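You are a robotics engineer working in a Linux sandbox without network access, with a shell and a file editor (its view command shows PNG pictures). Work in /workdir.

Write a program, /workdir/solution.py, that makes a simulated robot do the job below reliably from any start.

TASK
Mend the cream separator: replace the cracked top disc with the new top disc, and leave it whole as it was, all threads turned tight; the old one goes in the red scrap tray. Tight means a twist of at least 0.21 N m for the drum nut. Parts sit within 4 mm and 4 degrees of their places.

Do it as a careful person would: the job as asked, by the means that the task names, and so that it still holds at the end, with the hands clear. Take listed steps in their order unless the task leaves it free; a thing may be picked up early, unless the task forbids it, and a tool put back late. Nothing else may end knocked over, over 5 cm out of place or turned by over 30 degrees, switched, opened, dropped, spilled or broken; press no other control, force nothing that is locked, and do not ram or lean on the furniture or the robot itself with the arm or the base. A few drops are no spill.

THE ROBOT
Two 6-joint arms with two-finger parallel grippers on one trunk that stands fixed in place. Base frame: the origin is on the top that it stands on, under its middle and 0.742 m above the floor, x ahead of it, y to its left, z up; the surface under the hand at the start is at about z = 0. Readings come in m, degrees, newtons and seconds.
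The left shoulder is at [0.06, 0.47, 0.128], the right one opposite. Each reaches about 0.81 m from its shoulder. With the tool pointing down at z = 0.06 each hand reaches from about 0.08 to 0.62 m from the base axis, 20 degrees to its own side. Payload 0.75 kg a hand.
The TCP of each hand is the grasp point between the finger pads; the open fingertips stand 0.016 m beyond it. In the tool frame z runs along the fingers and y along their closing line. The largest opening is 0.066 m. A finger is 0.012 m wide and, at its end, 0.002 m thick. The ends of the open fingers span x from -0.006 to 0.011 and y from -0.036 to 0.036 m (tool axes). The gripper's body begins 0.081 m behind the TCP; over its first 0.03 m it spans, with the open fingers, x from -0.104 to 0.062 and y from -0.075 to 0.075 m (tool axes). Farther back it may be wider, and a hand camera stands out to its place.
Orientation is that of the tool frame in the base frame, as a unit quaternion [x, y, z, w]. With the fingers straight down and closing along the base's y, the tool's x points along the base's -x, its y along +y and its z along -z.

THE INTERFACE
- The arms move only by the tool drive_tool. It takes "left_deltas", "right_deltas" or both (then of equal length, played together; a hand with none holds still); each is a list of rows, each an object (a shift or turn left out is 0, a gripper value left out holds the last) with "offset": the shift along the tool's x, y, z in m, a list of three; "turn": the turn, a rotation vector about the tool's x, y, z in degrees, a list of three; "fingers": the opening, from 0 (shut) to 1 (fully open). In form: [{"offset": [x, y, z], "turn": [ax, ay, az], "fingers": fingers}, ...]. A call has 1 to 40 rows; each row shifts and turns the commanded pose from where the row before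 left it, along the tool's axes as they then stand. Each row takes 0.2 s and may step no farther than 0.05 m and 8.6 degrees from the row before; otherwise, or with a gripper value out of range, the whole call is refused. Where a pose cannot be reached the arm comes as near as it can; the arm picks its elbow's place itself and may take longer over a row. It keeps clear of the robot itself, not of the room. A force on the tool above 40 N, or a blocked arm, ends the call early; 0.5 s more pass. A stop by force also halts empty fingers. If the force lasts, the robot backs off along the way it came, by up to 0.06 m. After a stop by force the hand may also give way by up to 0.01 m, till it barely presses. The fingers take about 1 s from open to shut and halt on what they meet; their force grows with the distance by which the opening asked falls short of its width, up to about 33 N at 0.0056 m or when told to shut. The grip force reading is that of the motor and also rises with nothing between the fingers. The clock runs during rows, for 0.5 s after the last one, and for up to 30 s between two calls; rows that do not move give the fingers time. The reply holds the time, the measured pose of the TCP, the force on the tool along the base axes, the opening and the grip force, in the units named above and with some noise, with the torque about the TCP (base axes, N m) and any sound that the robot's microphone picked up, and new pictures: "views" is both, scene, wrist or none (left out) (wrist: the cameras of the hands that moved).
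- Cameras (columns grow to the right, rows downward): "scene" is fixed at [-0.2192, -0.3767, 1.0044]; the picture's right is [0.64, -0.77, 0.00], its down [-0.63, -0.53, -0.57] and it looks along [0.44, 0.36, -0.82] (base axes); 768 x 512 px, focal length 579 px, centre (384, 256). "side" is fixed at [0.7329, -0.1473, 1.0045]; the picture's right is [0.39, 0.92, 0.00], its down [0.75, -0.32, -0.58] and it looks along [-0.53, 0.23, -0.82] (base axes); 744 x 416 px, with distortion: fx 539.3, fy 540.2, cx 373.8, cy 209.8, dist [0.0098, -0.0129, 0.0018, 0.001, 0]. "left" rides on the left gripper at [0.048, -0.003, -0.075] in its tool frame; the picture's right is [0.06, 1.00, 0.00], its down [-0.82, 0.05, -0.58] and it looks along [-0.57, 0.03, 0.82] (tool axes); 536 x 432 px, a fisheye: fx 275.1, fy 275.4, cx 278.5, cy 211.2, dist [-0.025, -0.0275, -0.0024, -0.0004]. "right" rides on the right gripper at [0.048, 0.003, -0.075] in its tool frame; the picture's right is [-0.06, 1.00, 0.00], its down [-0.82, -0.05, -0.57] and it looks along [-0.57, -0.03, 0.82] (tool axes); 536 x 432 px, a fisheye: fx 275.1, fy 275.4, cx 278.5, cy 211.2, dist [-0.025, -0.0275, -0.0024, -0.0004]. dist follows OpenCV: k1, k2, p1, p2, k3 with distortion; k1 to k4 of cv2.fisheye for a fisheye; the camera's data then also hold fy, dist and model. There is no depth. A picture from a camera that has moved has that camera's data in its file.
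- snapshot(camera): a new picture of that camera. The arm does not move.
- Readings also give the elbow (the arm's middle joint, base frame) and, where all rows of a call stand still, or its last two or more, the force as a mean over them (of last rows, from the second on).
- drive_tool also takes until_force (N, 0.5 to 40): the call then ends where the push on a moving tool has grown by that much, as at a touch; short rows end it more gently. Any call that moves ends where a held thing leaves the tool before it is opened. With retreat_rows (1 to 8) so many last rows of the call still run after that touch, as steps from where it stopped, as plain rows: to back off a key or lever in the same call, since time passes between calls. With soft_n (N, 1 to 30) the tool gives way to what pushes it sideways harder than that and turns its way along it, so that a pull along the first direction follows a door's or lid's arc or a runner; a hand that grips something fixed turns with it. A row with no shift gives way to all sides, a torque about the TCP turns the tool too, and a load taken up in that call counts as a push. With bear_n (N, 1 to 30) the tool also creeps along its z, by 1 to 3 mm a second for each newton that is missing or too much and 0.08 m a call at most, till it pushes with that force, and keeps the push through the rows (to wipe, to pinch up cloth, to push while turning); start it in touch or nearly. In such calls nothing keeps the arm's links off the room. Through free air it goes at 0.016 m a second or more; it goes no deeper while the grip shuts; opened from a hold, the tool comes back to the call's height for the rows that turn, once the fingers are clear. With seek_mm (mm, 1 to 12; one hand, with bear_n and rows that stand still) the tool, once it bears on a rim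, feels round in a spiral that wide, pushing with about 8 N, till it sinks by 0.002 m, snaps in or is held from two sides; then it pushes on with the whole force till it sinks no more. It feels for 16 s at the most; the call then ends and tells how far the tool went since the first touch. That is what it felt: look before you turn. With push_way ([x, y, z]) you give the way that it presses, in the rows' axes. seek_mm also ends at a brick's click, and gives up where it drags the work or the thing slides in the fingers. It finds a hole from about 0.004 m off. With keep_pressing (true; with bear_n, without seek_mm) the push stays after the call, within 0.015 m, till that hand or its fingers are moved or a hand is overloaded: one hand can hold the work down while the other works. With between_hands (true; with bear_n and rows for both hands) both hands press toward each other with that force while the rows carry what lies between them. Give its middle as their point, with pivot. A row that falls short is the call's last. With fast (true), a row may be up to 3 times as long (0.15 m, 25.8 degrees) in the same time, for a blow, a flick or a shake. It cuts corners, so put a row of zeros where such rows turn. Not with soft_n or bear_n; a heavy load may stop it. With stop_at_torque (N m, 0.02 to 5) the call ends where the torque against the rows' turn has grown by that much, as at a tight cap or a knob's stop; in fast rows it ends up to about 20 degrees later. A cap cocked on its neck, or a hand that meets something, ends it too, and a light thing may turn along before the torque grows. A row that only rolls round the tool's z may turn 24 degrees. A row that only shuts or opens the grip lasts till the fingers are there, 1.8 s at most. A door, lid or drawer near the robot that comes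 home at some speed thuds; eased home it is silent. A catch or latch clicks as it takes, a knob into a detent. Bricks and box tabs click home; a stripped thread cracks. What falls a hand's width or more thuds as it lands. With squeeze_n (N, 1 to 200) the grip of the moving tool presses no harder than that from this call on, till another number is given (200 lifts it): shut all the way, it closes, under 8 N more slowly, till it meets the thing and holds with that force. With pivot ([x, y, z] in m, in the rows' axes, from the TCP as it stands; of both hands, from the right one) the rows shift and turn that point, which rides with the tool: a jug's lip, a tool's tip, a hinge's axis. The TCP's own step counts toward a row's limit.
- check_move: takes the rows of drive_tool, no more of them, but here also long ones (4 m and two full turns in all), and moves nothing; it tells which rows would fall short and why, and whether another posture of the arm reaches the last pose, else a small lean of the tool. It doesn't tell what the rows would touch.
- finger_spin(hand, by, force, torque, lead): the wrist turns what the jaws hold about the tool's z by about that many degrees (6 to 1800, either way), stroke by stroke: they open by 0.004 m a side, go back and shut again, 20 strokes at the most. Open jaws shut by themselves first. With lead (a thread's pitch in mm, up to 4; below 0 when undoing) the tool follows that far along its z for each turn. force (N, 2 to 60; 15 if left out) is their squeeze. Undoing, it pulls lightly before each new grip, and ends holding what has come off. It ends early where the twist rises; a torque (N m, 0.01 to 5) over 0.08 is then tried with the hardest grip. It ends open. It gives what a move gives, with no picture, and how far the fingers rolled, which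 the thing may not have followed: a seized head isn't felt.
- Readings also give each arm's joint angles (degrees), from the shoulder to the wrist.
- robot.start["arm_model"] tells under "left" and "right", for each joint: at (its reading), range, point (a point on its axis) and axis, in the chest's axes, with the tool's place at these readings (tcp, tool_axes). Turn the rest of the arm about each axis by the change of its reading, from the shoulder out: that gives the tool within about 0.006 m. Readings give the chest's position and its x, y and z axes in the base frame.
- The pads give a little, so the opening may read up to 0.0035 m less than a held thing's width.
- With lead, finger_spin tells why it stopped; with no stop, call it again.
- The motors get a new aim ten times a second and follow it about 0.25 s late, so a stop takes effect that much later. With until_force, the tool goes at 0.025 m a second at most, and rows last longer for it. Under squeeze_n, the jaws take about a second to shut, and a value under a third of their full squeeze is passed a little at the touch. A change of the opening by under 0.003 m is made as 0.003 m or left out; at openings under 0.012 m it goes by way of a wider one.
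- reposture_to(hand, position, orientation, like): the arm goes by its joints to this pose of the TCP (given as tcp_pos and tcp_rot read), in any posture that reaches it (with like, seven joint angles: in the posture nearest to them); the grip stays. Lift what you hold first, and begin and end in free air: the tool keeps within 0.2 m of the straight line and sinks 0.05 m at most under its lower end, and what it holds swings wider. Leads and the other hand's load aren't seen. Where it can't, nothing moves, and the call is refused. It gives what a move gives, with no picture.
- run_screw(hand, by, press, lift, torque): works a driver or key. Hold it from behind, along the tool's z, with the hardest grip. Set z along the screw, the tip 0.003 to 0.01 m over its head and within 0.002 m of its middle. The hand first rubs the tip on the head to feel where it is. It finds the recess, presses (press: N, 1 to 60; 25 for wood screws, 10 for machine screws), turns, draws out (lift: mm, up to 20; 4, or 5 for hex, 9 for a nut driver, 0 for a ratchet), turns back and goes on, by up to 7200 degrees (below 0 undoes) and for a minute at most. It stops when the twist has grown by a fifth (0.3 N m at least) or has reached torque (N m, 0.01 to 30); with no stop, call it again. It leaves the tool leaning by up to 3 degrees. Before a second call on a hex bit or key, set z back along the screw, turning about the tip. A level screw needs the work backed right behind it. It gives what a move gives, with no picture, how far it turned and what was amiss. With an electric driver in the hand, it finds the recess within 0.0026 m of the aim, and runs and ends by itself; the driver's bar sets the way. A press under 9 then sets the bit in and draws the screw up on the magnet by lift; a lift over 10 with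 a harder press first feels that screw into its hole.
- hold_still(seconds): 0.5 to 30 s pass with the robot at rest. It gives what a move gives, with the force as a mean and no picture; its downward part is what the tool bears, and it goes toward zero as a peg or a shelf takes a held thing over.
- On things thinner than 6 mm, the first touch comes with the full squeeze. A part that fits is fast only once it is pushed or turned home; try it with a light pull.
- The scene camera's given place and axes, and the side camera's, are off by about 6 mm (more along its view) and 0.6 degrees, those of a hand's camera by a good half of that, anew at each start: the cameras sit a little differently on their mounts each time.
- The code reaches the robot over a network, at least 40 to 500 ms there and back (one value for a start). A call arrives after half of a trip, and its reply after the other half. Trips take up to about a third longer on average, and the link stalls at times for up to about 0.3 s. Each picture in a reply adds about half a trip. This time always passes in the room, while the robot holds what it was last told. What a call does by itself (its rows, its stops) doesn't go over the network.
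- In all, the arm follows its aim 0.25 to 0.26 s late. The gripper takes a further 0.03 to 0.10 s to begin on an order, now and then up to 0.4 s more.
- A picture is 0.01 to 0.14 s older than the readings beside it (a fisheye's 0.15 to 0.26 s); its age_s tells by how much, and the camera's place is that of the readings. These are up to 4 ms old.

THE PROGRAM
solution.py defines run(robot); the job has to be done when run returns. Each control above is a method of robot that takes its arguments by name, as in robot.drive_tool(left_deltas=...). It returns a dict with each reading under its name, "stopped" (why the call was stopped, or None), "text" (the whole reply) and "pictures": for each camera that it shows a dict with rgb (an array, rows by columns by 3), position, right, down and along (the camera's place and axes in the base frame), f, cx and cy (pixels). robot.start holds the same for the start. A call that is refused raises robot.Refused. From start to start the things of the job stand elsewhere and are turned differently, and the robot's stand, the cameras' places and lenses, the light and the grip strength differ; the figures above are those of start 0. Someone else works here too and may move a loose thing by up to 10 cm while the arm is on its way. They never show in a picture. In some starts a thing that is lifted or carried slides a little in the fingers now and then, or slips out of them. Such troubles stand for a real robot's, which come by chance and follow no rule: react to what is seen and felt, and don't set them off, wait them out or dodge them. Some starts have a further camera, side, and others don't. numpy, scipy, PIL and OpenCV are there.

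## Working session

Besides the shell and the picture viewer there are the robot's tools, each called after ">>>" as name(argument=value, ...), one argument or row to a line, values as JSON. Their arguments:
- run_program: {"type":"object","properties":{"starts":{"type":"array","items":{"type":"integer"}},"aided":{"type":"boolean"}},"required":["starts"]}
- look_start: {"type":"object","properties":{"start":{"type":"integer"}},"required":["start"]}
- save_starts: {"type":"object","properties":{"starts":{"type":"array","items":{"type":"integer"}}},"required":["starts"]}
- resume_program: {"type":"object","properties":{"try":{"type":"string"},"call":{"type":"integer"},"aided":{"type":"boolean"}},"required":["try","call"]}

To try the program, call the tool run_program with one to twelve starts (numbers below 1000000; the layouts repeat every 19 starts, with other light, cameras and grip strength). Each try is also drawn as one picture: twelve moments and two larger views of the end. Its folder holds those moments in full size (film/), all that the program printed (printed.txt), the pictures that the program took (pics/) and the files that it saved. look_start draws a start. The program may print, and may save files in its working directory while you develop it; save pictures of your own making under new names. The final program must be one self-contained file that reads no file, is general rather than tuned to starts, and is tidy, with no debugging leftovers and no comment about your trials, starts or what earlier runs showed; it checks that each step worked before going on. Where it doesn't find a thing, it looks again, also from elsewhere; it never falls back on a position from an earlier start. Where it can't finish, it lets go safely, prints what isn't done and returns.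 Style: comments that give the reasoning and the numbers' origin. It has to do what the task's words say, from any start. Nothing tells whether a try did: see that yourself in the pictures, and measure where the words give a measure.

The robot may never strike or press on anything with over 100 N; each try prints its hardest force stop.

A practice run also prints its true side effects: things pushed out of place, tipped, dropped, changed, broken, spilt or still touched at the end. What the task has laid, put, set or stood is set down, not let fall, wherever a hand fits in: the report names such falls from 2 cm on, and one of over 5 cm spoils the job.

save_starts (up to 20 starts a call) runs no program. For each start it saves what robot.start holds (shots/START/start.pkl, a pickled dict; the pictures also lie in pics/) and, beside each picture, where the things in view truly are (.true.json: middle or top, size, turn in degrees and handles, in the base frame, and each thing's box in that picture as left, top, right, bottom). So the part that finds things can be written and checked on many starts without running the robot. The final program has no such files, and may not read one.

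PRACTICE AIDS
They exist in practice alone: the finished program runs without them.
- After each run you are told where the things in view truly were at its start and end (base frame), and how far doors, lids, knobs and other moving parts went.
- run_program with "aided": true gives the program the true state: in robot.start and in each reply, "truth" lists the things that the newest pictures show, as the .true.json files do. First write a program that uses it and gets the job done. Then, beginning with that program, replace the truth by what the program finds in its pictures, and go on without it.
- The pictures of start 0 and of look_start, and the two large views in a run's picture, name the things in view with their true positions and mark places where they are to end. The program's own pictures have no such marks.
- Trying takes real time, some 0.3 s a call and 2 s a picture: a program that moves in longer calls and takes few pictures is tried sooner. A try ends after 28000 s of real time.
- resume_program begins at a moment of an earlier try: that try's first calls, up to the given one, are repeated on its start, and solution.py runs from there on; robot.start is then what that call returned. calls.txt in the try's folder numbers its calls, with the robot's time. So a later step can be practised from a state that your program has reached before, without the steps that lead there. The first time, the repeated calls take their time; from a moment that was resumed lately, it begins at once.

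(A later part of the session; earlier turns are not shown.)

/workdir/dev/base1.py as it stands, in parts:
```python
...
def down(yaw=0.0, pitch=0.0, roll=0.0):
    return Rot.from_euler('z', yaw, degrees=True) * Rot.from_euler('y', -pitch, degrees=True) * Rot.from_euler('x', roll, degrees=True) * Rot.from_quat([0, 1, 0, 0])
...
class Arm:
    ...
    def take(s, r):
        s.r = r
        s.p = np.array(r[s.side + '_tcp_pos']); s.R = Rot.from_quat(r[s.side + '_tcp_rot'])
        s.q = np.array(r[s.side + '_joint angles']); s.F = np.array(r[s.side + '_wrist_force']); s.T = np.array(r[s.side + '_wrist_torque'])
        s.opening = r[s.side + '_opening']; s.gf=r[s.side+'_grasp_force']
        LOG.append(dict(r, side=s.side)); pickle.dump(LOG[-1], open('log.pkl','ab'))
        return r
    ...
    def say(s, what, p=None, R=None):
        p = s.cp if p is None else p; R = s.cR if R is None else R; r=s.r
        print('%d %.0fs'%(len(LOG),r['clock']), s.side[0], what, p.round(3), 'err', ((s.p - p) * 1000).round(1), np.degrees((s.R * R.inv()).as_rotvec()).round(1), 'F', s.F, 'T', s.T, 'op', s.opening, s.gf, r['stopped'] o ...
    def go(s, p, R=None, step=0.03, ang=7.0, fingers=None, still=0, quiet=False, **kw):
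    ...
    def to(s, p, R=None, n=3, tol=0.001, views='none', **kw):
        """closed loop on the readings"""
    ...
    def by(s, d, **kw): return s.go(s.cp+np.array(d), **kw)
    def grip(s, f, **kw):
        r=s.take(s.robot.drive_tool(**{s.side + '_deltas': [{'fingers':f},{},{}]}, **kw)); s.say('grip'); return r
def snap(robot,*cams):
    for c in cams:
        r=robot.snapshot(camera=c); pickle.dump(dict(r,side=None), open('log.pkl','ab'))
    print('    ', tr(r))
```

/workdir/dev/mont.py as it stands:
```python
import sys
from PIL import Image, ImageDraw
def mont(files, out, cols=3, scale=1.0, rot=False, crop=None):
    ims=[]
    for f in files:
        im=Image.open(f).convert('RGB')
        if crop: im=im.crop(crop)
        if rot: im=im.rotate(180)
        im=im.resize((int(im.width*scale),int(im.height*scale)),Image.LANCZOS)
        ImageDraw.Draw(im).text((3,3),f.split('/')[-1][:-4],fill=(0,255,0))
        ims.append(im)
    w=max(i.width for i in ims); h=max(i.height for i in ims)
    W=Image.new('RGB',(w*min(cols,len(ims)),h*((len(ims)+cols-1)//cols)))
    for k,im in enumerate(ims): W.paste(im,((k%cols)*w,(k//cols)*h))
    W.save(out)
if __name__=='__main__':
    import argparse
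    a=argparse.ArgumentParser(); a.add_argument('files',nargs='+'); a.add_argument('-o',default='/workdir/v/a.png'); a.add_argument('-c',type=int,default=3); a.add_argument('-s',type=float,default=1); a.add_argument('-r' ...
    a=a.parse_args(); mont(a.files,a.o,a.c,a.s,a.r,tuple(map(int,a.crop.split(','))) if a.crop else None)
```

>>> resume_program(
  try="007_start0",
  call=158,
  aided=true,
)

```text
start 0: the program ran to its end; ended at 320 s after 31 calls; force stops 0; side effects: cs nut is still touched; picture: runs/008_start0/film.png
truly, at the start (base frame, m): new top disc middle [0.127, -0.126, 0.024], turned 156.0 degrees; skim milk spout middle [0.296, 0.019, 0.102], turned 110.0 degrees; cream spout middle [0.296, -0.029, 0.139], turned -110.0 degrees; milk bowl middle [0.305, -0.005, 0.193], turned -90.0 degrees; scrap top [0.22, -0.3, 0.016], turned -90.0 degrees; red scrap tray middle [0.22, -0.3, 0.026], turned -90.0 degrees; separator base middle [0.305, -0.005, 0.084], turned -90.0 degrees; separator board middle [0.305, -0.005, 0.006], turned -90.0 degrees; separator leaflet middle [0.575, 0.215, 0.133], turned -90.0 degrees
truly, at the end (base frame, m): new top disc middle [0.126, -0.126, 0.024], turned 156.0 degrees; drum hood middle [0.305, -0.006, 0.123], turned -90.0 degrees; skim milk spout middle [0.23, 0.221, 0.032], turned 113.0 degrees; cream spout middle [0.374, 0.267, 0.036], turned -109.0 degrees; milk bowl middle [0.394, -0.211, 0.05], turned -92.0 degrees; drum nut middle [0.305, -0.006, 0.156], turned 145.0 degrees; scrap top [0.22, -0.3, 0.016], turned -90.0 degrees; separator base middle [0.305, -0.006, 0.084], turned -90.0 degrees; separator board middle [0.305, -0.005, 0.006], turned -90.0 degrees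; red scrap tray middle [0.22, -0.3, 0.026], turned -90.0 degrees; separator leaflet middle [0.575, 0.215, 0.133], turned -90.0 degrees
-0.211, 0.05] y-92.0 t0; drum nut [0.305, -0.005, 0.155] y-138.0 t0; separator base [0.305, -0.005, 0.084] y-90.0 t0
19 305s r grip [ 0.303 -0.004  0.168] err [ 1.  -2.3  5. ] [ 0.1 -0.1 -0.6] F [0.4 1.  0.4] T [-0.08  0.03  0.02] op 0.0434 0.0  
20 310s r roll [ 0.303 -0.004  0.168] err [ 2.2 -2.6  6.8] [ 0.4 -0.3 -0.4] F [-1.  -1.  -0.5] T [0.06 0.   0.  ] op 0.0434 0.0  
      149.9 [(' nut', [0.305, -0.005, 0.155], -138.0, 0), ('base', [0.305, -0.005, 0.084], -90.0, 0)]
21 312s r grip [ 0.303 -0.004  0.168] err [-0.1 -1.6  6.9] [ 0.3 -0.3 -0.2] F [ 0.1 -0.1 -0.8] T [0.01 0.17 0.02] op 0.0286 32.9  
     new top disc [0.126, -0.126, 0.024] y156.0 t16; drum hood [0.305, -0.005, 0.123] y-90.0 t0; skim milk spout [0.23, 0.221, 0.032] y113.0 t0; cream spout [0.374, 0.267, 0.036] y-109.0 t0; milk bowl [0.394, -0.211, 0.05] y-92.0 t0; drum nut [0.305, -0.005, 0.155] y-139.0 t0; separator base [0.305, -0.005, 0.084] y-90.0 t0
22 315s r roll [ 0.303 -0.004  0.169] err [0.5 1.2 7.3] [ 1.2 -0.4 -0.4] F [1.2 4.8 2.5] T [ 0.08  0.01 -0.03] op 0.0268 32.4  
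      0.2 [(' nut', [0.305, -0.006, 0.156], -5.0, 0), ('base', [0.305, -0.006, 0.084], -90.0, 0)]
23 318s r roll [ 0.303 -0.004  0.17 ] err [-0.7  0.   6.6] [ 0.8 -0.2 -0.6] F [2.1 4.4 1.9] T [ 0.09  0.1  -0.01] op 0.0268 32.8  
      -149.6 [(' nut', [0.305, -0.006, 0.156], 145.0, 0), ('base', [0.305, -0.006, 0.084], -90.0, 0)]
     new top disc [0.126, -0.126, 0.024] y156.0 t16; drum hood [0.305, -0.005, 0.123] y-90.0 t0; skim milk spout [0.23, 0.221, 0.032] y113.0 t0; cream spout [0.374, 0.267, 0.036] y-109.0 t0; milk bowl [0.394, -0.211, 0.05] y-92.0 t0; drum nut [0.305, -0.006, 0.156] y145.0 t0; separator base [0.305, -0.006, 0.084] y-90.0 t0
24 320s r go [ 0.303 -0.004  0.19 ] err [ -2.9   1.8 -11.7] [ 0.9 -0.4 -0.2] F [2.  5.4 4.6] T [-0.04  0.02  0.04] op 0.0 24.1 stopped in row 3 (right hand): the force on the tool changed by as much as was asked; the commanded pose now lies on the row's line, as far along as the tool got ["stopped in row 3 (right hand): the force on the tool changed by as much as was asked; the commanded pose now lies on the row's line, as far along as the tool got"]
     new top disc [0.126, -0.126, 0.024] y156.0 t16; drum hood [0.305, -0.006, 0.123] y-90.0 t0; skim milk spout [0.23, 0.221, 0.032] y113.0 t0; cream spout [0.374, 0.267, 0.036] y-109.0 t0; milk bowl [0.394, -0.211, 0.05] y-92.0 t0; drum nut [0.305, -0.006, 0.156] y145.0 t0; separator base [0.305, -0.006, 0.084] y-90.0 t0
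```

```bash
cd /workdir/runs/008_start0; grep -v 'new top' printed.txt | head -42 | sed "s/\[ *0.30. -0.00.  0.16.\] //" | cut -c1-230; ls pics/*png | tr '\n' ' '; tail -1 calls.txt
```

```text
3 260s r roll err [1.1 1.3 0.7] [ 0.5 -0.3 -0.6] F [ 3.   7.5 -0.8] T [ 0.07 -0.13 -0.05] op 0.0268 32.7  
      -149.7 [(' nut', [0.305, -0.005, 0.151], 55.0, 0), ('base', [0.305, -0.005, 0.084], -90.0, 0)]
4 263s r grip err [0.8 0.6 0.9] [ 0.2 -0.1 -0.6] F [-1.8 -3.7 -1.5] T [ 0.06 -0.04 -0.01] op 0.0428 0.0  
5 267s r roll err [ 2.  -1.8  1.3] [-0.  -0.1  0.1] F [ 0.3  0.  -1.7] T [ 0.11 -0.05  0.04] op 0.0428 0.1  
      149.5 [(' nut', [0.305, -0.005, 0.151], 55.0, 0), ('base', [0.305, -0.005, 0.084], -90.0, 0)]
6 269s r grip err [ 0.2 -1.   1.6] [-0.   0.1 -0.1] F [1.4 3.5 0.1] T [-0.09  0.12  0.03] op 0.0288 32.8  
7 272s r roll err [0.9 1.7 1.7] [ 0.7 -0.3 -0.7] F [ 3.9 10.8  0.3] T [-0.06 -0.1  -0.03] op 0.0288 33.0  
      0.4 [(' nut', [0.305, -0.006, 0.152], -157.0, 0), ('base', [0.305, -0.006, 0.084], -90.0, 0)]
8 275s r roll err [-1.5 -0.2  1.6] [ 0.1  0.1 -0.5] F [-0.2  1.1  0.2] T [ 0.19  0.07 -0.04] op 0.0288 33.6  
      -149.7 [(' nut', [0.305, -0.005, 0.152], -7.0, 0), ('base', [0.305, -0.005, 0.084], -90.0, 0)]
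9 277s r grip err [ 1.2 -1.6  1.9] [-0.  -0.1 -0.6] F [ 0.6  0.2 -0.9] T [ 0.03 -0.01 -0.07] op 0.0428 0.2  
10 281s r roll err [ 1.5 -2.1  4.4] [-0.  -0.1 -0.1] F [-0.8 -2.9 -2.3] T [ 0.09 -0.03  0.04] op 0.0428 0.1  
      149.6 [(' nut', [0.305, -0.005, 0.152], -6.0, 0), ('base', [0.305, -0.005, 0.084], -90.0, 0)]
11 283s r grip err [ 0.1 -0.6  3.6] [ 0.3 -0.1 -0.1] F [-1.3 -0.7 -1.3] T [0.13 0.15 0.  ] op 0.0281 32.6  
12 286s r roll err [0.6 1.5 3.9] [ 1.  -0.3 -0.9] F [ 3.3  9.4 -0.2] T [ 0.04  0.03 -0.05] op 0.0268 32.9  
      0.5 [(' nut', [0.305, -0.006, 0.153], 131.0, 0), ('base', [0.305, -0.006, 0.084], -90.0, 0)]
13 289s r roll err [-1.6 -0.4  3.6] [ 0.2 -0.  -0.6] F [ 0.   1.7 -1.2] T [ 0.19  0.08 -0.06] op 0.0268 32.9  
      -149.5 [(' nut', [0.305, -0.005, 0.154], -80.0, 0), ('base', [0.305, -0.005, 0.084], -90.0, 0)]
14 291s r grip err [ 1.  -2.   3.7] [ 0.3 -0.2 -0.7] F [0.9 2.6 0.1] T [-0.04  0.04  0.  ] op 0.0428 0.0  
15 295s r roll err [ 2.  -1.8  4.3] [ 0.4 -0.2  0.1] F [ 0.6  1.  -0.2] T [-0.04  0.01 -0.02] op 0.0428 0.1  
      149.4 [(' nut', [0.305, -0.005, 0.154], -80.0, 0), ('base', [0.305, -0.005, 0.084], -90.0, 0)]
16 297s r grip err [ 0.1 -2.2  4.9] [-0.  -0.1 -0.2] F [-1.4 -3.4 -0.6] T [ 0.06 -0.01 -0.01] op 0.0286 33.0  
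17 300s r roll err [0.8 2.  5.2] [ 1.4 -0.5 -0.7] F [3.1 7.8 0. ] T [ 0.25  0.06 -0.01] op 0.0286 32.9  
      0.3 [(' nut', [0.305, -0.006, 0.154], 71.0, 0), ('base', [0.305, -0.006, 0.084], -90.0, 0)]
18 303s r roll err [-2.1 -0.6  5.1] [ 0.3  0.  -0.6] F [-1.   0.6 -0.7] T [ 0.05  0.16 -0.01] op 0.0284 33.0  
      -149.5 [(' nut', [0.305, -0.005, 0.155], -138.0, 0), ('base', [0.305, -0.005, 0.084], -90.0, 0)]
19 305s r grip err [ 1.  -2.3  5. ] [ 0.1 -0.1 -0.6] F [0.4 1.  0.4] T [-0.08  0.03  0.02] op 0.0434 0.0  
20 310s r roll err [ 2.2 -2.6  6.8] [ 0.4 -0.3 -0.4] F [-1.  -1.  -0.5] T [0.06 0.   0.  ] op 0.0434 0.0  
      149.9 [(' nut', [0.305, -0.005, 0.155], -138.0, 0), ('base', [0.305, -0.005, 0.084], -90.0, 0)]
21 312s r grip err [-0.1 -1.6  6.9] [ 0.3 -0.3 -0.2] F [ 0.1 -0.1 -0.8] T [0.01 0.17 0.02] op 0.0286 32.9  
22 315s r roll err [0.5 1.2 7.3] [ 1.2 -0.4 -0.4] F [1.2 4.8 2.5] T [ 0.08  0.01 -0.03] op 0.0268 32.4  
      0.2 [(' nut', [0.305, -0.006, 0.156], -5.0, 0), ('base', [0.305, -0.006, 0.084], -90.0, 0)]
23 318s r roll [ 0.303 -0.004  0.17 ] err [-0.7  0.   6.6] [ 0.8 -0.2 -0.6] F [2.1 4.4 1.9] T [ 0.09  0.1  -0.01] op 0.0268 32.8  
      -149.6 [(' nut', [0.305, -0.006, 0.156], 145.0, 0), ('base', [0.305, -0.006, 0.084], -90.0, 0)]
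24 320s r go [ 0.303 -0.004  0.19 ] err [ -2.9   1.8 -11.7] [ 0.9 -0.4 -0.2] F [2.  5.4 4.6] T [-0.04  0.02  0.04] op 0.0 24.1 stopped in row 3 (right hand): the force on the tool changed by as much as was asked; the commanded pos
pics/196_left.png pics/202_left.png pics/205_left.png pics/210_left.png pics/213_left.png pics/218_left.png pics/221_left.png pics/225_left.png pics/229_left.png pics/230_right.png pics/231_left.png 189 320.0 s snapshot
```

```bash
cd /workdir/dev; cat > e8.py <<'EOF'
def nut(r): return [(t['name'][-4:],t['centre'],t['yaw'],t['tilt']) for t in r['truth'] if 'nut' in t['name'] or 'crack' in t['name']]
def run(robot):
    L, R = Arm(robot, 'left'), Arm(robot, 'right')
    C = np.array([0.305, -0.005, 0])
    def roll(a, n, dz=0, **kw):
        r=R.take(robot.drive_tool(right_deltas=[dict(turn=[0,0,a/n],offset=[0,0,-dz/n])]*n+[{},{}], **kw)); R.cR=R.cR*Rot.from_euler('z',a,degrees=True); R.cp=R.cp+[0,0,dz]; R.say('roll'); print('     ',R.q[-1], nut(r))
    R.grip(0.65)
    R.by([0,0,-0.007],still=2)
    for k in range(6):
        roll(300,15)
        R.grip(0)
        snap(robot,'left')
        roll(-100,6,0.0005)
        roll(-100,6,0.0005)
        roll(-100,6,0.0005)
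        snap(robot,'left')
        z=R.p[2]
        R.by([0,0,0.006],step=0.003,still=2)
        print(nut(R.r))
        if R.p[2]-z>0.002: break
        R.by([0,0,-0.006],step=0.003,still=2)
        R.grip(0.65)
    R.by([0,0,0.02],step=0.004,still=2,views='wrist', until_force=10)
    snap(robot,'left')
EOF
cat base1.py e8.py > ../solution.py
```

```text
(no output)
```

>>> resume_program(
  try="008_start0",
  call=187,
  aided=true,
)

```text
start 0: the program ran to its end; ended at 379 s after 32 calls; force stops 0; side effects: cs nut is still touched; picture: runs/009_start0/film.png
truly, at the start (base frame, m): new top disc middle [0.127, -0.126, 0.024], turned 156.0 degrees; skim milk spout middle [0.296, 0.019, 0.102], turned 110.0 degrees; cream spout middle [0.296, -0.029, 0.139], turned -110.0 degrees; milk bowl middle [0.305, -0.005, 0.193], turned -90.0 degrees; scrap top [0.22, -0.3, 0.016], turned -90.0 degrees; red scrap tray middle [0.22, -0.3, 0.026], turned -90.0 degrees; separator base middle [0.305, -0.005, 0.084], turned -90.0 degrees; separator board middle [0.305, -0.005, 0.006], turned -90.0 degrees; separator leaflet middle [0.575, 0.215, 0.133], turned -90.0 degrees
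truly, at the end (base frame, m): new top disc middle [0.126, -0.126, 0.024], turned 156.0 degrees; drum hood middle [0.305, -0.006, 0.123], turned -90.0 degrees; skim milk spout middle [0.23, 0.221, 0.032], turned 113.0 degrees; cream spout middle [0.374, 0.267, 0.036], turned -109.0 degrees; milk bowl middle [0.394, -0.211, 0.05], turned -92.0 degrees; drum nut middle [0.307, -0.007, 0.194], turned -35.0 degrees; scrap top [0.22, -0.301, 0.016], turned -90.0 degrees; separator base middle [0.305, -0.006, 0.084], turned -90.0 degrees; separator board middle [0.305, -0.006, 0.006], turned -90.0 degrees; separator leaflet middle [0.575, 0.215, 0.133], turned -90.0 degrees; red scrap tray middle [0.22, -0.301, 0.026], turned -90.0 degrees
 -0.01  0.01] op 0.0282 33.3  
[(' nut', [0.305, -0.006, 0.159], 20.0, 0)]
19 359s r go [ 0.302 -0.004  0.173] err [-0.9 -0.5 -3.1] [-0.5  0.2  0.5] F [-0.8  0.7 -2.5] T [-0.09  0.06  0.05] op 0.0281 32.8  
20 360s r grip [ 0.302 -0.004  0.173] err [ 1.6 -1.8 -3.1] [-0.7  0.   0.3] F [0.  0.4 0.6] T [-0.01  0.03 -0.01] op 0.0431 0.0  
21 365s r roll [ 0.302 -0.004  0.173] err [ 3.1 -2.  -2.4] [-0.5 -0.1  0.6] F [1.1 3.2 0.3] T [-0.04  0.01  0.02] op 0.0431 0.1  
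      149.3 [(' nut', [0.305, -0.006, 0.159], 20.0, 0)]
22 366s r grip [ 0.302 -0.004  0.173] err [ 0.8 -1.9 -2.3] [-0.6  0.1  0.4] F [-0.2 -0.7 -1. ] T [0.   0.05 0.  ] op 0.0268 32.5  
     new top disc [0.126, -0.126, 0.024] y156.0 t16; drum hood [0.305, -0.006, 0.123] y-90.0 t0; skim milk spout [0.23, 0.221, 0.032] y113.0 t0; cream spout [0.374, 0.267, 0.036] y-109.0 t0; milk bowl [0.394, -0.211, 0.05] y-92.0 t0; drum nut [0.305, -0.006, 0.159] y25.0 t0; separator base [0.305, -0.006, 0.084] y-90.0 t0
23 369s r roll [ 0.302 -0.004  0.173] err [ 2.4  0.3 -2.4] [ 0.1 -0.2 -0.2] F [ 2.1  4.9 -0.7] T [0.08 0.14 0.  ] op 0.0268 32.8  
      50.4 [(' nut', [0.305, -0.006, 0.16], 124.0, 0)]
24 372s r roll [ 0.302 -0.004  0.174] err [-0.3  1.7 -2.4] [ 0.2 -0.1  0.3] F [ 1.   4.7 -3.8] T [ 0.24  0.2  -0.03] op 0.0268 32.2  
      -49.9 [(' nut', [0.305, -0.006, 0.16], -135.0, 0)]
25 374s r roll [ 0.302 -0.004  0.174] err [-0.7 -0.8 -2.4] [-0.5  0.1  0.6] F [0.7 2.6 3. ] T [-0.07  0.11  0.03] op 0.0268 32.8  
      -150.2 [(' nut', [0.305, -0.006, 0.161], -35.0, 1)]
     new top disc [0.126, -0.126, 0.024] y156.0 t16; drum hood [0.305, -0.006, 0.123] y-90.0 t0; skim milk spout [0.23, 0.221, 0.032] y113.0 t0; cream spout [0.374, 0.267, 0.036] y-109.0 t0; milk bowl [0.394, -0.211, 0.05] y-92.0 t0; drum nut [0.305, -0.006, 0.161] y-35.0 t1; separator base [0.305, -0.006, 0.084] y-90.0 t0
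26 376s r go [ 0.302 -0.004  0.18 ] err [ 1.2 -2.8 -3.9] [-0.5  0.1  0.3] F [-0.8 -1.  -2.3] T [0.07 0.   0.03] op 0.0268 33.1  
[(' nut', [0.307, -0.007, 0.165], -35.0, 1)]
27 378s r go [ 0.302 -0.004  0.2  ] err [ 1.3 -2.8  4.8] [ 0.3 -0.4  0.4] F [-3.2 -4.5 -2.9] T [ 0.1  -0.04  0.01] op 0.0268 33.0  
     new top disc [0.126, -0.126, 0.024] y156.0 t16; drum hood [0.305, -0.006, 0.123] y-90.0 t0; skim milk spout [0.23, 0.221, 0.032] y113.0 t0; cream spout [0.374, 0.267, 0.036] y-109.0 t0; milk bowl [0.394, -0.211, 0.05] y-92.0 t0; drum nut [0.307, -0.007, 0.194] y-35.0 t1; separator base [0.305, -0.006, 0.084] y-90.0 t0
```

```bash
cd /workdir/runs/009_start0; grep -v 'new top' printed.txt | head -70 | sed "s/\[ *0.30. -0.00.  0.1\(..\)\] /\1/" | cut -c1-150; ls pics/*png | tr '\n' ' '; tail -1 calls.txt
```

```text
3 320s r grip 77err [-0.2 -0.4 -0.1] [-0.3  0.   0. ] F [-1.3 -2.5  0.2] T [ 0.05 -0.07  0.01] op 0.0428 0.1  
4 322s r go 7 err [ 2.2 -1.2 -1.1] [-0.3  0.  -0.1] F [1.6 3.3 1.1] T [-0.06  0.03  0.04] op 0.0428 0.0  
5 326s r roll 7 err [ 2.9 -2.6 -1.9] [-0.4  0.1  0.1] F [ 0.9  1.4 -0.1] T [0.02 0.03 0.01] op 0.0428 0.0  
      149.8 [(' nut', [0.305, -0.006, 0.156], 145.0, 0)]
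6 328s r grip 7 err [ 1.  -2.5 -1.8] [-0.7  0.2  0.4] F [-2.4 -3.4  0.5] T [ 0.08 -0.02 -0.02] op 0.0287 33.0  
7 330s r roll 7 err [ 3.3  0.4 -1.6] [ 0.3 -0.2 -0.6] F [ 1.7  4.6 -0.3] T [ 0.28 -0.11 -0.06] op 0.0287 33.2  
      50.5 [(' nut', [0.305, -0.006, 0.157], -117.0, 0)]
8 333s r roll 71err [-0.3  2.4 -1.5] [ 0.5 -0.1  0.1] F [ 2.3  7.3 -5.5] T [ 0.17  0.02 -0.02] op 0.0287 33.3  
      -49.7 [(' nut', [0.305, -0.006, 0.157], -15.0, 0)]
9 335s r roll 71err [-1.5 -1.  -1.8] [-0.5  0.2  0. ] F [-2.3 -1.7 -4.1] T [ 0.26  0.12 -0.07] op 0.0286 33.0  
      -149.6 [(' nut', [0.305, -0.006, 0.158], 85.0, 0)]
10 338s r go 77err [-1.5 -1.  -7.7] [-0.7  0.4  0. ] F [ -1.6  -2.3 -13.7] T [ 0.25  0.01 -0.04] op 0.0286 32.4  
[(' nut', [0.305, -0.006, 0.158], 86.0, 0)]
11 339s r go 71err [-1.5 -1.  -1.8] [-0.7  0.4  0.1] F [-0.6  1.8  2. ] T [0.05 0.28 0.01] op 0.0286 33.4  
12 341s r grip 71err [ 2.1 -1.9 -2. ] [-0.6 -0.  -0. ] F [1.3 2.8 1.3] T [-0.06  0.03 -0.01] op 0.0426 0.0  
13 345s r roll 71err [ 2.4 -1.7 -4. ] [-0.5  0.   0.6] F [-0.6 -1.1 -1. ] T [ 0.03 -0.06 -0.01] op 0.0426 0.1  
      149.4 [(' nut', [0.305, -0.006, 0.158], 86.0, 0)]
14 347s r grip 71err [ 0.8 -1.9 -3. ] [-0.8  0.1  0.4] F [-2.6 -2.6 -1.8] T [ 0.09 -0.04  0.04] op 0.0286 33.4  
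15 350s r roll 72err [ 2.8  0.2 -2.8] [-0.  -0.3 -0.3] F [ 2.7  6.5 -0.2] T [-0.07 -0.03 -0.05] op 0.0286 33.2  
      50.4 [(' nut', [0.305, -0.006, 0.158], -176.0, 0)]
16 352s r roll 72err [-0.2  1.6 -3.1] [ 0.1 -0.2  0. ] F [ 2.3  5.3 -2.8] T [ 0.1  -0.01 -0.02] op 0.0283 33.0  
      -49.7 [(' nut', [0.305, -0.006, 0.159], -78.0, 0)]
17 355s r roll 73err [-0.9 -0.5 -3.2] [-0.4  0.2  0.1] F [ 0.6  3.5 -0.7] T [ 0.09  0.08 -0.04] op 0.0282 32.7  
      -149.8 [(' nut', [0.305, -0.006, 0.159], 20.0, 0)]
18 357s r go 79err [-0.9 -0.7 -9. ] [-0.5  0.2  0.5] F [ -1.4   1.  -15.6] T [ 0.25 -0.01  0.01] op 0.0282 33.3  
[(' nut', [0.305, -0.006, 0.159], 20.0, 0)]
19 359s r go 73err [-0.9 -0.5 -3.1] [-0.5  0.2  0.5] F [-0.8  0.7 -2.5] T [-0.09  0.06  0.05] op 0.0281 32.8  
20 360s r grip 73err [ 1.6 -1.8 -3.1] [-0.7  0.   0.3] F [0.  0.4 0.6] T [-0.01  0.03 -0.01] op 0.0431 0.0  
21 365s r roll 73err [ 3.1 -2.  -2.4] [-0.5 -0.1  0.6] F [1.1 3.2 0.3] T [-0.04  0.01  0.02] op 0.0431 0.1  
      149.3 [(' nut', [0.305, -0.006, 0.159], 20.0, 0)]
22 366s r grip 73err [ 0.8 -1.9 -2.3] [-0.6  0.1  0.4] F [-0.2 -0.7 -1. ] T [0.   0.05 0.  ] op 0.0268 32.5  
23 369s r roll 73err [ 2.4  0.3 -2.4] [ 0.1 -0.2 -0.2] F [ 2.1  4.9 -0.7] T [0.08 0.14 0.  ] op 0.0268 32.8  
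      50.4 [(' nut', [0.305, -0.006, 0.16], 124.0, 0)]
24 372s r roll 74err [-0.3  1.7 -2.4] [ 0.2 -0.1  0.3] F [ 1.   4.7 -3.8] T [ 0.24  0.2  -0.03] op 0.0268 32.2  
      -49.9 [(' nut', [0.305, -0.006, 0.16], -135.0, 0)]
25 374s r roll 74err [-0.7 -0.8 -2.4] [-0.5  0.1  0.6] F [0.7 2.6 3. ] T [-0.07  0.11  0.03] op 0.0268 32.8  
      -150.2 [(' nut', [0.305, -0.006, 0.161], -35.0, 1)]
26 376s r go 8 err [ 1.2 -2.8 -3.9] [-0.5  0.1  0.3] F [-0.8 -1.  -2.3] T [0.07 0.   0.03] op 0.0268 33.1  
[(' nut', [0.307, -0.007, 0.165], -35.0, 1)]
27 378s r go [ 0.302 -0.004  0.2  ] err [ 1.3 -2.8  4.8] [ 0.3 -0.4  0.4] F [-3.2 -4.5 -2.9] T [ 0.1  -0.04  0.01] op 0.0268 33.0  
pics/231_left.png pics/236_left.png pics/241_left.png pics/247_left.png pics/252_left.png pics/258_left.png pics/263_left.png pics/265_right.png pics/266_left.png 219 379.0 s snapshot
```

```bash
cd /workdir/dev; cat > e9.py <<'EOF'
def nut(r): return [(t['name'][-4:],t['centre'],t['yaw'],t['tilt'],t['size']) for t in r['truth'] if 'drum' in t['name'] or 'crack' in t['name']]
def run(robot):
    L, R = Arm(robot, 'left'), Arm(robot, 'right')
    C = np.array([0.305, -0.006, 0])
    R.go(R.cp, R.cR*Rot.from_euler('z',150,degrees=True), views='wrist')
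    R.to(C+[0,0,0.19],down(62),views='wrist')
    R.to(C+[0,0,0.18],down(62),views='wrist')
    snap(robot,'left')
    R.to([0.19,-0.18,0.19],down(66))
    R.to([0.19,-0.18,0.05],down(66),views='wrist')
    R.by([0,0,-0.03],step=0.004,until_force=4,views='wrist'); print(nut(R.r))
    R.grip(0.7,views='wrist')
    R.by([0,0,0.05],step=0.01,views='wrist')
    R.by([0,0,0.10])
    R.to(C+[0,0,0.185],down(62,10),views='wrist',fingers=1)
    R.to(C+[0,0,0.146],down(62,10),views='wrist',fingers=0.8,step=0.01)
    snap(robot,'left')
    R.grip(0,views='wrist')
    R.by([0,0,0.02],step=0.004,still=2,views='wrist'); snap(robot,'left'); print(nut(R.r))
    R.by([0,0,0.02],step=0.004,still=2,views='wrist'); snap(robot,'left'); print(nut(R.r))
    R.by([0,0,0.025],step=0.004,still=2,views='wrist'); snap(robot,'left'); print(nut(R.r))
    R.to([0.26,-0.17,0.2],down(62,10))
    R.to([0.26,-0.17,0.075],down(62,10),views='wrist')
    R.by([0,0,-0.03],step=0.004,until_force=4,views='wrist'); print(nut(R.r))
    R.grip(0.9,views='wrist')
    R.by([0,0,0.05],step=0.01,views='wrist')
    R.by([0,0,0.08])
    R.to(C+[0,0,0.185],down(62,10),views='wrist',fingers=1)
    print(R.r['truth'])
    R.to(C+[0,0,0.140],down(62,10),views='wrist',fingers=0.7,step=0.01)
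    snap(robot,'left')
    R.grip(0,views='wrist')
    R.by([0,0,0.02],step=0.004,still=2,views='wrist'); snap(robot,'left'); print(nut(R.r))
    R.by([0,0,0.02],step=0.004,still=2,views='wrist'); snap(robot,'left'); print(nut(R.r))
    R.by([0,0,0.025],step=0.004,still=2,views='wrist'); snap(robot,'left'); print(nut(R.r))
    R.to([0.22,-0.3,0.2],down(50,10),views='wrist')
    R.to([0.22,-0.3,0.07],down(50,10),views='wrist')
    R.by([0,0,-0.03],step=0.004,until_force=4,views='wrist'); print(nut(R.r))
    R.grip(0.7,views='wrist')
    R.by([0,0,0.05],step=0.01,views='wrist')
    R.by([0,0,0.09])
    R.to(C+[0,0,0.185],down(62,10),views='wrist',fingers=1)
    R.to(C+[-0.02,-0.04,0.17],down(62,25),views='wrist')
    snap(robot,'left','scene','side')
EOF
cat base1.py e9.py > ../solution.py
```

```text
(no output)
```

>>> resume_program(
  try="009_start0",
  call=219,
  aided=true,
)

```text
start 0: the program ran to its end; ended at 513 s after 87 calls; force stops 0; side effects: none; picture: runs/010_start0/film.png
truly, at the start (base frame, m): new top disc middle [0.127, -0.126, 0.024], turned 156.0 degrees; skim milk spout middle [0.296, 0.019, 0.102], turned 110.0 degrees; cream spout middle [0.296, -0.029, 0.139], turned -110.0 degrees; milk bowl middle [0.305, -0.005, 0.193], turned -90.0 degrees; scrap top [0.22, -0.3, 0.016], turned -90.0 degrees; red scrap tray middle [0.22, -0.3, 0.026], turned -90.0 degrees; separator base middle [0.305, -0.005, 0.084], turned -90.0 degrees; separator board middle [0.305, -0.005, 0.006], turned -90.0 degrees; separator leaflet middle [0.575, 0.215, 0.133], turned -90.0 degrees
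truly, at the end (base frame, m): new top disc middle [0.126, -0.126, 0.024], turned 156.0 degrees; drum hood middle [0.261, -0.172, 0.033], turned -92.0 degrees; skim milk spout middle [0.23, 0.221, 0.032], turned 113.0 degrees; cream spout middle [0.374, 0.267, 0.036], turned -109.0 degrees; milk bowl middle [0.394, -0.211, 0.05], turned -92.0 degrees; drum nut middle [0.191, -0.183, 0.018], turned 179.0 degrees; cracked top disc middle [0.223, -0.302, 0.033], turned -105.0 degrees; scrap top [0.22, -0.301, 0.016], turned -90.0 degrees; separator base middle [0.305, -0.006, 0.084], turned -90.0 degrees; separator board middle [0.305, -0.006, 0.006], turned -90.0 degrees; red scrap tray middle [0.22, -0.301, 0.026], turned -90.0 degrees; separator leaflet middle [0.575, 0.215, 0.133], turned -90.0 degrees
 0.044] y-104.0 t2; separator base [0.305, -0.006, 0.084] y-90.0 t0
66 493s r go [ 0.218 -0.304  0.037] err [ 2.6  3.7 20.2] [ 0.9 -0.7 -0.2] F [0.6 0.5 1.2] T [ 0.2  -0.12 -0.01] op 0.0232 32.6 stopped in row 6 (right hand): the force on the tool changed by as much as was asked; the commanded pose now lies on the row's line, as far along as the tool got ["stopped in row 6 (right hand): the force on the tool changed by as much as was asked; the commanded pose now lies on the row's line, as far along as the tool got"]
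[('hood', [0.261, -0.172, 0.033], -92.0, 0, [0.072, 0.072, 0.042]), (' nut', [0.191, -0.183, 0.018], 179.0, 0, [0.03, 0.03, 0.012]), ('disc', [0.223, -0.302, 0.033], -105.0, 0, [0.058, 0.055, 0.033])]
67 495s r grip [ 0.221 -0.3    0.057] err [-0.7 -0.5  0.2] [-0.2  0.3  0. ] F [ 0.3  0.8 -1.7] T [ 0.08 -0.06 -0.01] op 0.0461 0.1  
68 497s r go [ 0.221 -0.3    0.107] err [-3.4 -2.5 -4.4] [-0.8  0.8  0.1] F [ 0.  -0.2 -2.2] T [ 0.05 -0.05 -0.02] op 0.0461 0.0  
69 499s r go [ 0.221 -0.3    0.197] err [-0.7 -0.5 -5.4] [-0.8  0.8  0.1] F [ 0.6 -0.2 -0.9] T [ 0.04 -0.02  0.05] op 0.0461 0.0  
74 507s r to2 [ 0.305 -0.006  0.185] err [ 1.3  2.1 -0.3] [ 0.1 -0.2 -0.2] F [0.3 1.9 0.8] T [-0.02  0.08  0.02] op 0.066 0.2  
     new top disc [0.126, -0.126, 0.024] y156.0 t16; drum hood [0.261, -0.172, 0.033] y-92.0 t0; skim milk spout [0.23, 0.221, 0.032] y113.0 t0; cream spout [0.374, 0.267, 0.036] y-109.0 t0; milk bowl [0.394, -0.211, 0.05] y-92.0 t0; drum nut [0.191, -0.183, 0.018] y179.0 t0; cracked top disc [0.223, -0.302, 0.033] y-105.0 t0; separator base [0.305, -0.006, 0.084] y-90.0 t0
77 511s r to1 [ 0.285 -0.046  0.17 ] err [0.1 0.  0.7] [ 0.2 -0.  -0.1] F [0.9 2.4 1. ] T [0.02 0.04 0.  ] op 0.066 0.1  
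     new top disc [0.126, -0.126, 0.024] y156.0 t16; drum hood [0.261, -0.172, 0.033] y-92.0 t0; skim milk spout [0.23, 0.221, 0.032] y113.0 t0; cream spout [0.374, 0.267, 0.036] y-109.0 t0; milk bowl [0.394, -0.211, 0.05] y-92.0 t0; drum nut [0.191, -0.183, 0.018] y179.0 t0; cracked top disc [0.223, -0.302, 0.033] y-105.0 t0; separator base [0.305, -0.006, 0.084] y-90.0 t0
     new top disc [0.126, -0.126, 0.024] y156.0 t16; drum hood [0.261, -0.172, 0.033] y-92.0 t0; skim milk spout [0.23, 0.221, 0.032] y113.0 t0; cream spout [0.374, 0.267, 0.036] y-109.0 t0; milk bowl [0.394, -0.211, 0.05] y-92.0 t0; drum nut [0.191, -0.183, 0.018] y179.0 t0; cracked top disc [0.223, -0.302, 0.033] y-105.0 t0; separator base [0.305, -0.006, 0.084] y-90.0 t0
```

```bash
cd /workdir/runs/010_start0; grep -v 'new top' printed.txt | grep -v ' to[0-9] '| head -70  | cut -c1-190; grep -o "{'name': 'cracked[^}]*}" printed.txt; ls pics/*png | sed 's/pics.//;s/.png//' | tr '\n' ' '; tail -1 calls.txt
```

```text
3 384s r go [ 0.304 -0.006  0.205] err [ 0.5  0.  -1.2] [-0.3  0.1  0. ] F [-0.8 -2.5 -1.6] T [ 0.07 -0.01 -0.01] op 0.0268 32.8  
19 408s r go [ 0.187 -0.18   0.016] err [ 2.7  1.4 13.2] [ 0.8 -0.3 -0. ] F [0.5 0.9 1.2] T [ 0.12 -0.1   0.01] op 0.0268 32.9 stopped in row 8 (right hand): the force on the tool changed by
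[('hood', [0.305, -0.006, 0.123], -90.0, 0, [0.072, 0.072, 0.042]), (' nut', [0.191, -0.183, 0.018], 179.0, 0, [0.03, 0.03, 0.012])]
20 410s r grip [ 0.19  -0.179  0.029] err [-1.1 -1.9 -0.2] [-0.5  0.2  0. ] F [ 0.1  0.1 -1.4] T [ 0.05 -0.05 -0.02] op 0.0458 0.2  
21 412s r go [ 0.19  -0.179  0.079] err [-3.  -5.4 -6.3] [-1.7  0.8  0. ] F [ 0.2  0.1 -2. ] T [ 0.09 -0.03  0.  ] op 0.0458 0.1  
22 414s r go [ 0.19  -0.179  0.179] err [-2.3 -2.9 -8. ] [-1.7  0.8  0. ] F [ 0.2 -0.8 -0.9] T [ 0.1  -0.01 -0.02] op 0.0458 0.1  
31 428s r grip [ 0.305 -0.005  0.145] err [-2.2  0.6 -0.6] [-0.4  0.3 -0.1] F [ 0.5 -0.3  2.2] T [ 0.16  0.06 -0.02] op 0.0372 33.3  
32 430s r go [ 0.305 -0.005  0.165] err [-3.  -1.4 -7.7] [-1.3  0.7  0. ] F [-1.7 -2.2 -2.4] T [ 0.07 -0.06 -0.03] op 0.0372 32.9  
[('hood', [0.304, -0.008, 0.136], -90.0, 1, [0.072, 0.072, 0.042]), (' nut', [0.191, -0.183, 0.018], 179.0, 0, [0.03, 0.03, 0.012])]
33 433s r go [ 0.305 -0.005  0.185] err [-3.1 -1.2 -6.7] [-1.3  0.7  0. ] F [-2.2 -4.  -2. ] T [ 0.11 -0.02 -0.01] op 0.0372 33.6  
[('hood', [0.304, -0.008, 0.157], -90.0, 1, [0.072, 0.072, 0.042]), (' nut', [0.191, -0.183, 0.018], 179.0, 0, [0.03, 0.03, 0.012]), ('disc', [0.305, -0.006, 0.119], -90.0, 0, [0.058, 0.055,
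34 437s r go [ 0.305 -0.005  0.21 ] err [-2.9 -1.1 -5.6] [-1.1  0.6  0. ] F [-2.1 -3.4 -2.5] T [ 0.07 -0.02 -0.03] op 0.0372 33.3  
[('hood', [0.305, -0.008, 0.183], -90.0, 1, [0.072, 0.072, 0.042]), (' nut', [0.191, -0.183, 0.018], 179.0, 0, [0.03, 0.03, 0.012]), ('disc', [0.305, -0.006, 0.119], -90.0, 0, [0.058, 0.055,
40 447s r go [ 0.26  -0.169  0.042] err [-1.2 -1.7 13.6] [-0.8  0.4 -0.3] F [-0.1 -0.6 -1.8] T [ 0.1  -0.03 -0.02] op 0.037 32.9 stopped in row 7 (right hand): the force on the tool changed 
[('hood', [0.261, -0.172, 0.034], -92.0, 1, [0.072, 0.072, 0.042]), (' nut', [0.191, -0.183, 0.018], 179.0, 0, [0.03, 0.03, 0.012]), ('disc', [0.305, -0.006, 0.119], -90.0, 0, [0.058, 0.055,
41 449s r grip [ 0.259 -0.171  0.055] err [0.1 0.2 0.3] [0. 0. 0.] F [ 0.1  0.2 -0.4] T [ 0.02 -0.01 -0.02] op 0.059 0.0  
42 451s r go [ 0.259 -0.171  0.105] err [-1.7 -1.  -3.9] [-0.3  0.5  0.2] F [ 0.1  0.2 -1.6] T [ 0.07 -0.08  0.  ] op 0.059 0.1  
43 453s r go [ 0.259 -0.171  0.185] err [-1.5 -0.3 -4. ] [-0.2  0.4  0.3] F [-0.4  0.7 -2.4] T [ 0.07  0.01 -0.04] op 0.059 0.1  
54 469s r grip [ 0.304 -0.006  0.137] err [-1.   1.1  6.1] [ 0.2 -0.3  0.2] F [-1.1 -1.3  0.2] T [0.   0.01 0.02] op 0.0233 33.2  
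55 472s r go [ 0.304 -0.006  0.157] err [-1.4  0.5  1. ] [-0.1  0.   0.3] F [-1.3 -3.2 -1.4] T [ 0.1  -0.06 -0.03] op 0.0233 32.6  
[('hood', [0.261, -0.172, 0.033], -92.0, 0, [0.072, 0.072, 0.042]), (' nut', [0.191, -0.183, 0.018], 179.0, 0, [0.03, 0.03, 0.012]), ('disc', [0.304, -0.007, 0.134], -92.0, 0, [0.058, 0.055,
56 475s r go [ 0.304 -0.006  0.177] err [-0.7  1.1  2.7] [-0.  -0.1  0.3] F [-1.  -3.9 -1.8] T [ 0.08 -0.04 -0.02] op 0.0233 32.7  
[('hood', [0.261, -0.172, 0.033], -92.0, 0, [0.072, 0.072, 0.042]), (' nut', [0.191, -0.183, 0.018], 179.0, 0, [0.03, 0.03, 0.012]), ('disc', [0.305, -0.006, 0.155], -92.0, 0, [0.058, 0.055,
57 478s r go [ 0.304 -0.006  0.202] err [-0.4  0.5  4.5] [ 0.2 -0.3  0.2] F [-2.  -3.8 -1.9] T [ 0.08 -0.02  0.01] op 0.0233 32.9  
[('hood', [0.261, -0.172, 0.033], -92.0, 0, [0.072, 0.072, 0.042]), (' nut', [0.191, -0.183, 0.018], 179.0, 0, [0.03, 0.03, 0.012]), ('disc', [0.305, -0.007, 0.182], -92.0, 0, [0.058, 0.055,
66 493s r go [ 0.218 -0.304  0.037] err [ 2.6  3.7 20.2] [ 0.9 -0.7 -0.2] F [0.6 0.5 1.2] T [ 0.2  -0.12 -0.01] op 0.0232 32.6 stopped in row 6 (right hand): the force on the tool changed by
[('hood', [0.261, -0.172, 0.033], -92.0, 0, [0.072, 0.072, 0.042]), (' nut', [0.191, -0.183, 0.018], 179.0, 0, [0.03, 0.03, 0.012]), ('disc', [0.223, -0.302, 0.033], -105.0, 0, [0.058, 0.055
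67 495s r grip [ 0.221 -0.3    0.057] err [-0.7 -0.5  0.2] [-0.2  0.3  0. ] F [ 0.3  0.8 -1.7] T [ 0.08 -0.06 -0.01] op 0.0461 0.1  
68 497s r go [ 0.221 -0.3    0.107] err [-3.4 -2.5 -4.4] [-0.8  0.8  0.1] F [ 0.  -0.2 -2.2] T [ 0.05 -0.05 -0.02] op 0.0461 0.0  
69 499s r go [ 0.221 -0.3    0.197] err [-0.7 -0.5 -5.4] [-0.8  0.8  0.1] F [ 0.6 -0.2 -0.9] T [ 0.04 -0.02  0.05] op 0.0461 0.0  
{'name': 'cracked top disc', 'centre': [0.305, -0.006, 0.119], 'size': [0.058, 0.055, 0.033], 'yaw': -90.0, 'tilt': 0, 'foot_top_z': [0.102, 0.135]}
268_left 269_right 272_right 277_right 279_left 286_right 287_right 288_right 289_right 296_right 299_right 300_left 301_right 302_right 303_left 304_right 305_left 306_right 307_left 313_right 314_right 315_right 316_right 322_right 328_right 329_left 330_right 331_right 332_left 333_right 334_left 335_right 336_left 339_right 345_right 346_right 347_right 348_right 354_right 357_right 358_left 359_scene 360_side 306 512.4 s snapshot
```

```bash
cd /workdir/runs/010_start0/pics; python3 /workdir/dev/mont.py 277_right.png 279_left.png 289_right.png 296_right.png 306_right.png 307_left.png 316_right.png 322_right.png 335_right.png 336_left.png 354_right.png 358_left.png -r -s 1.45 --crop 110,40,430,400 -c 4
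```

```text
(no output)
```

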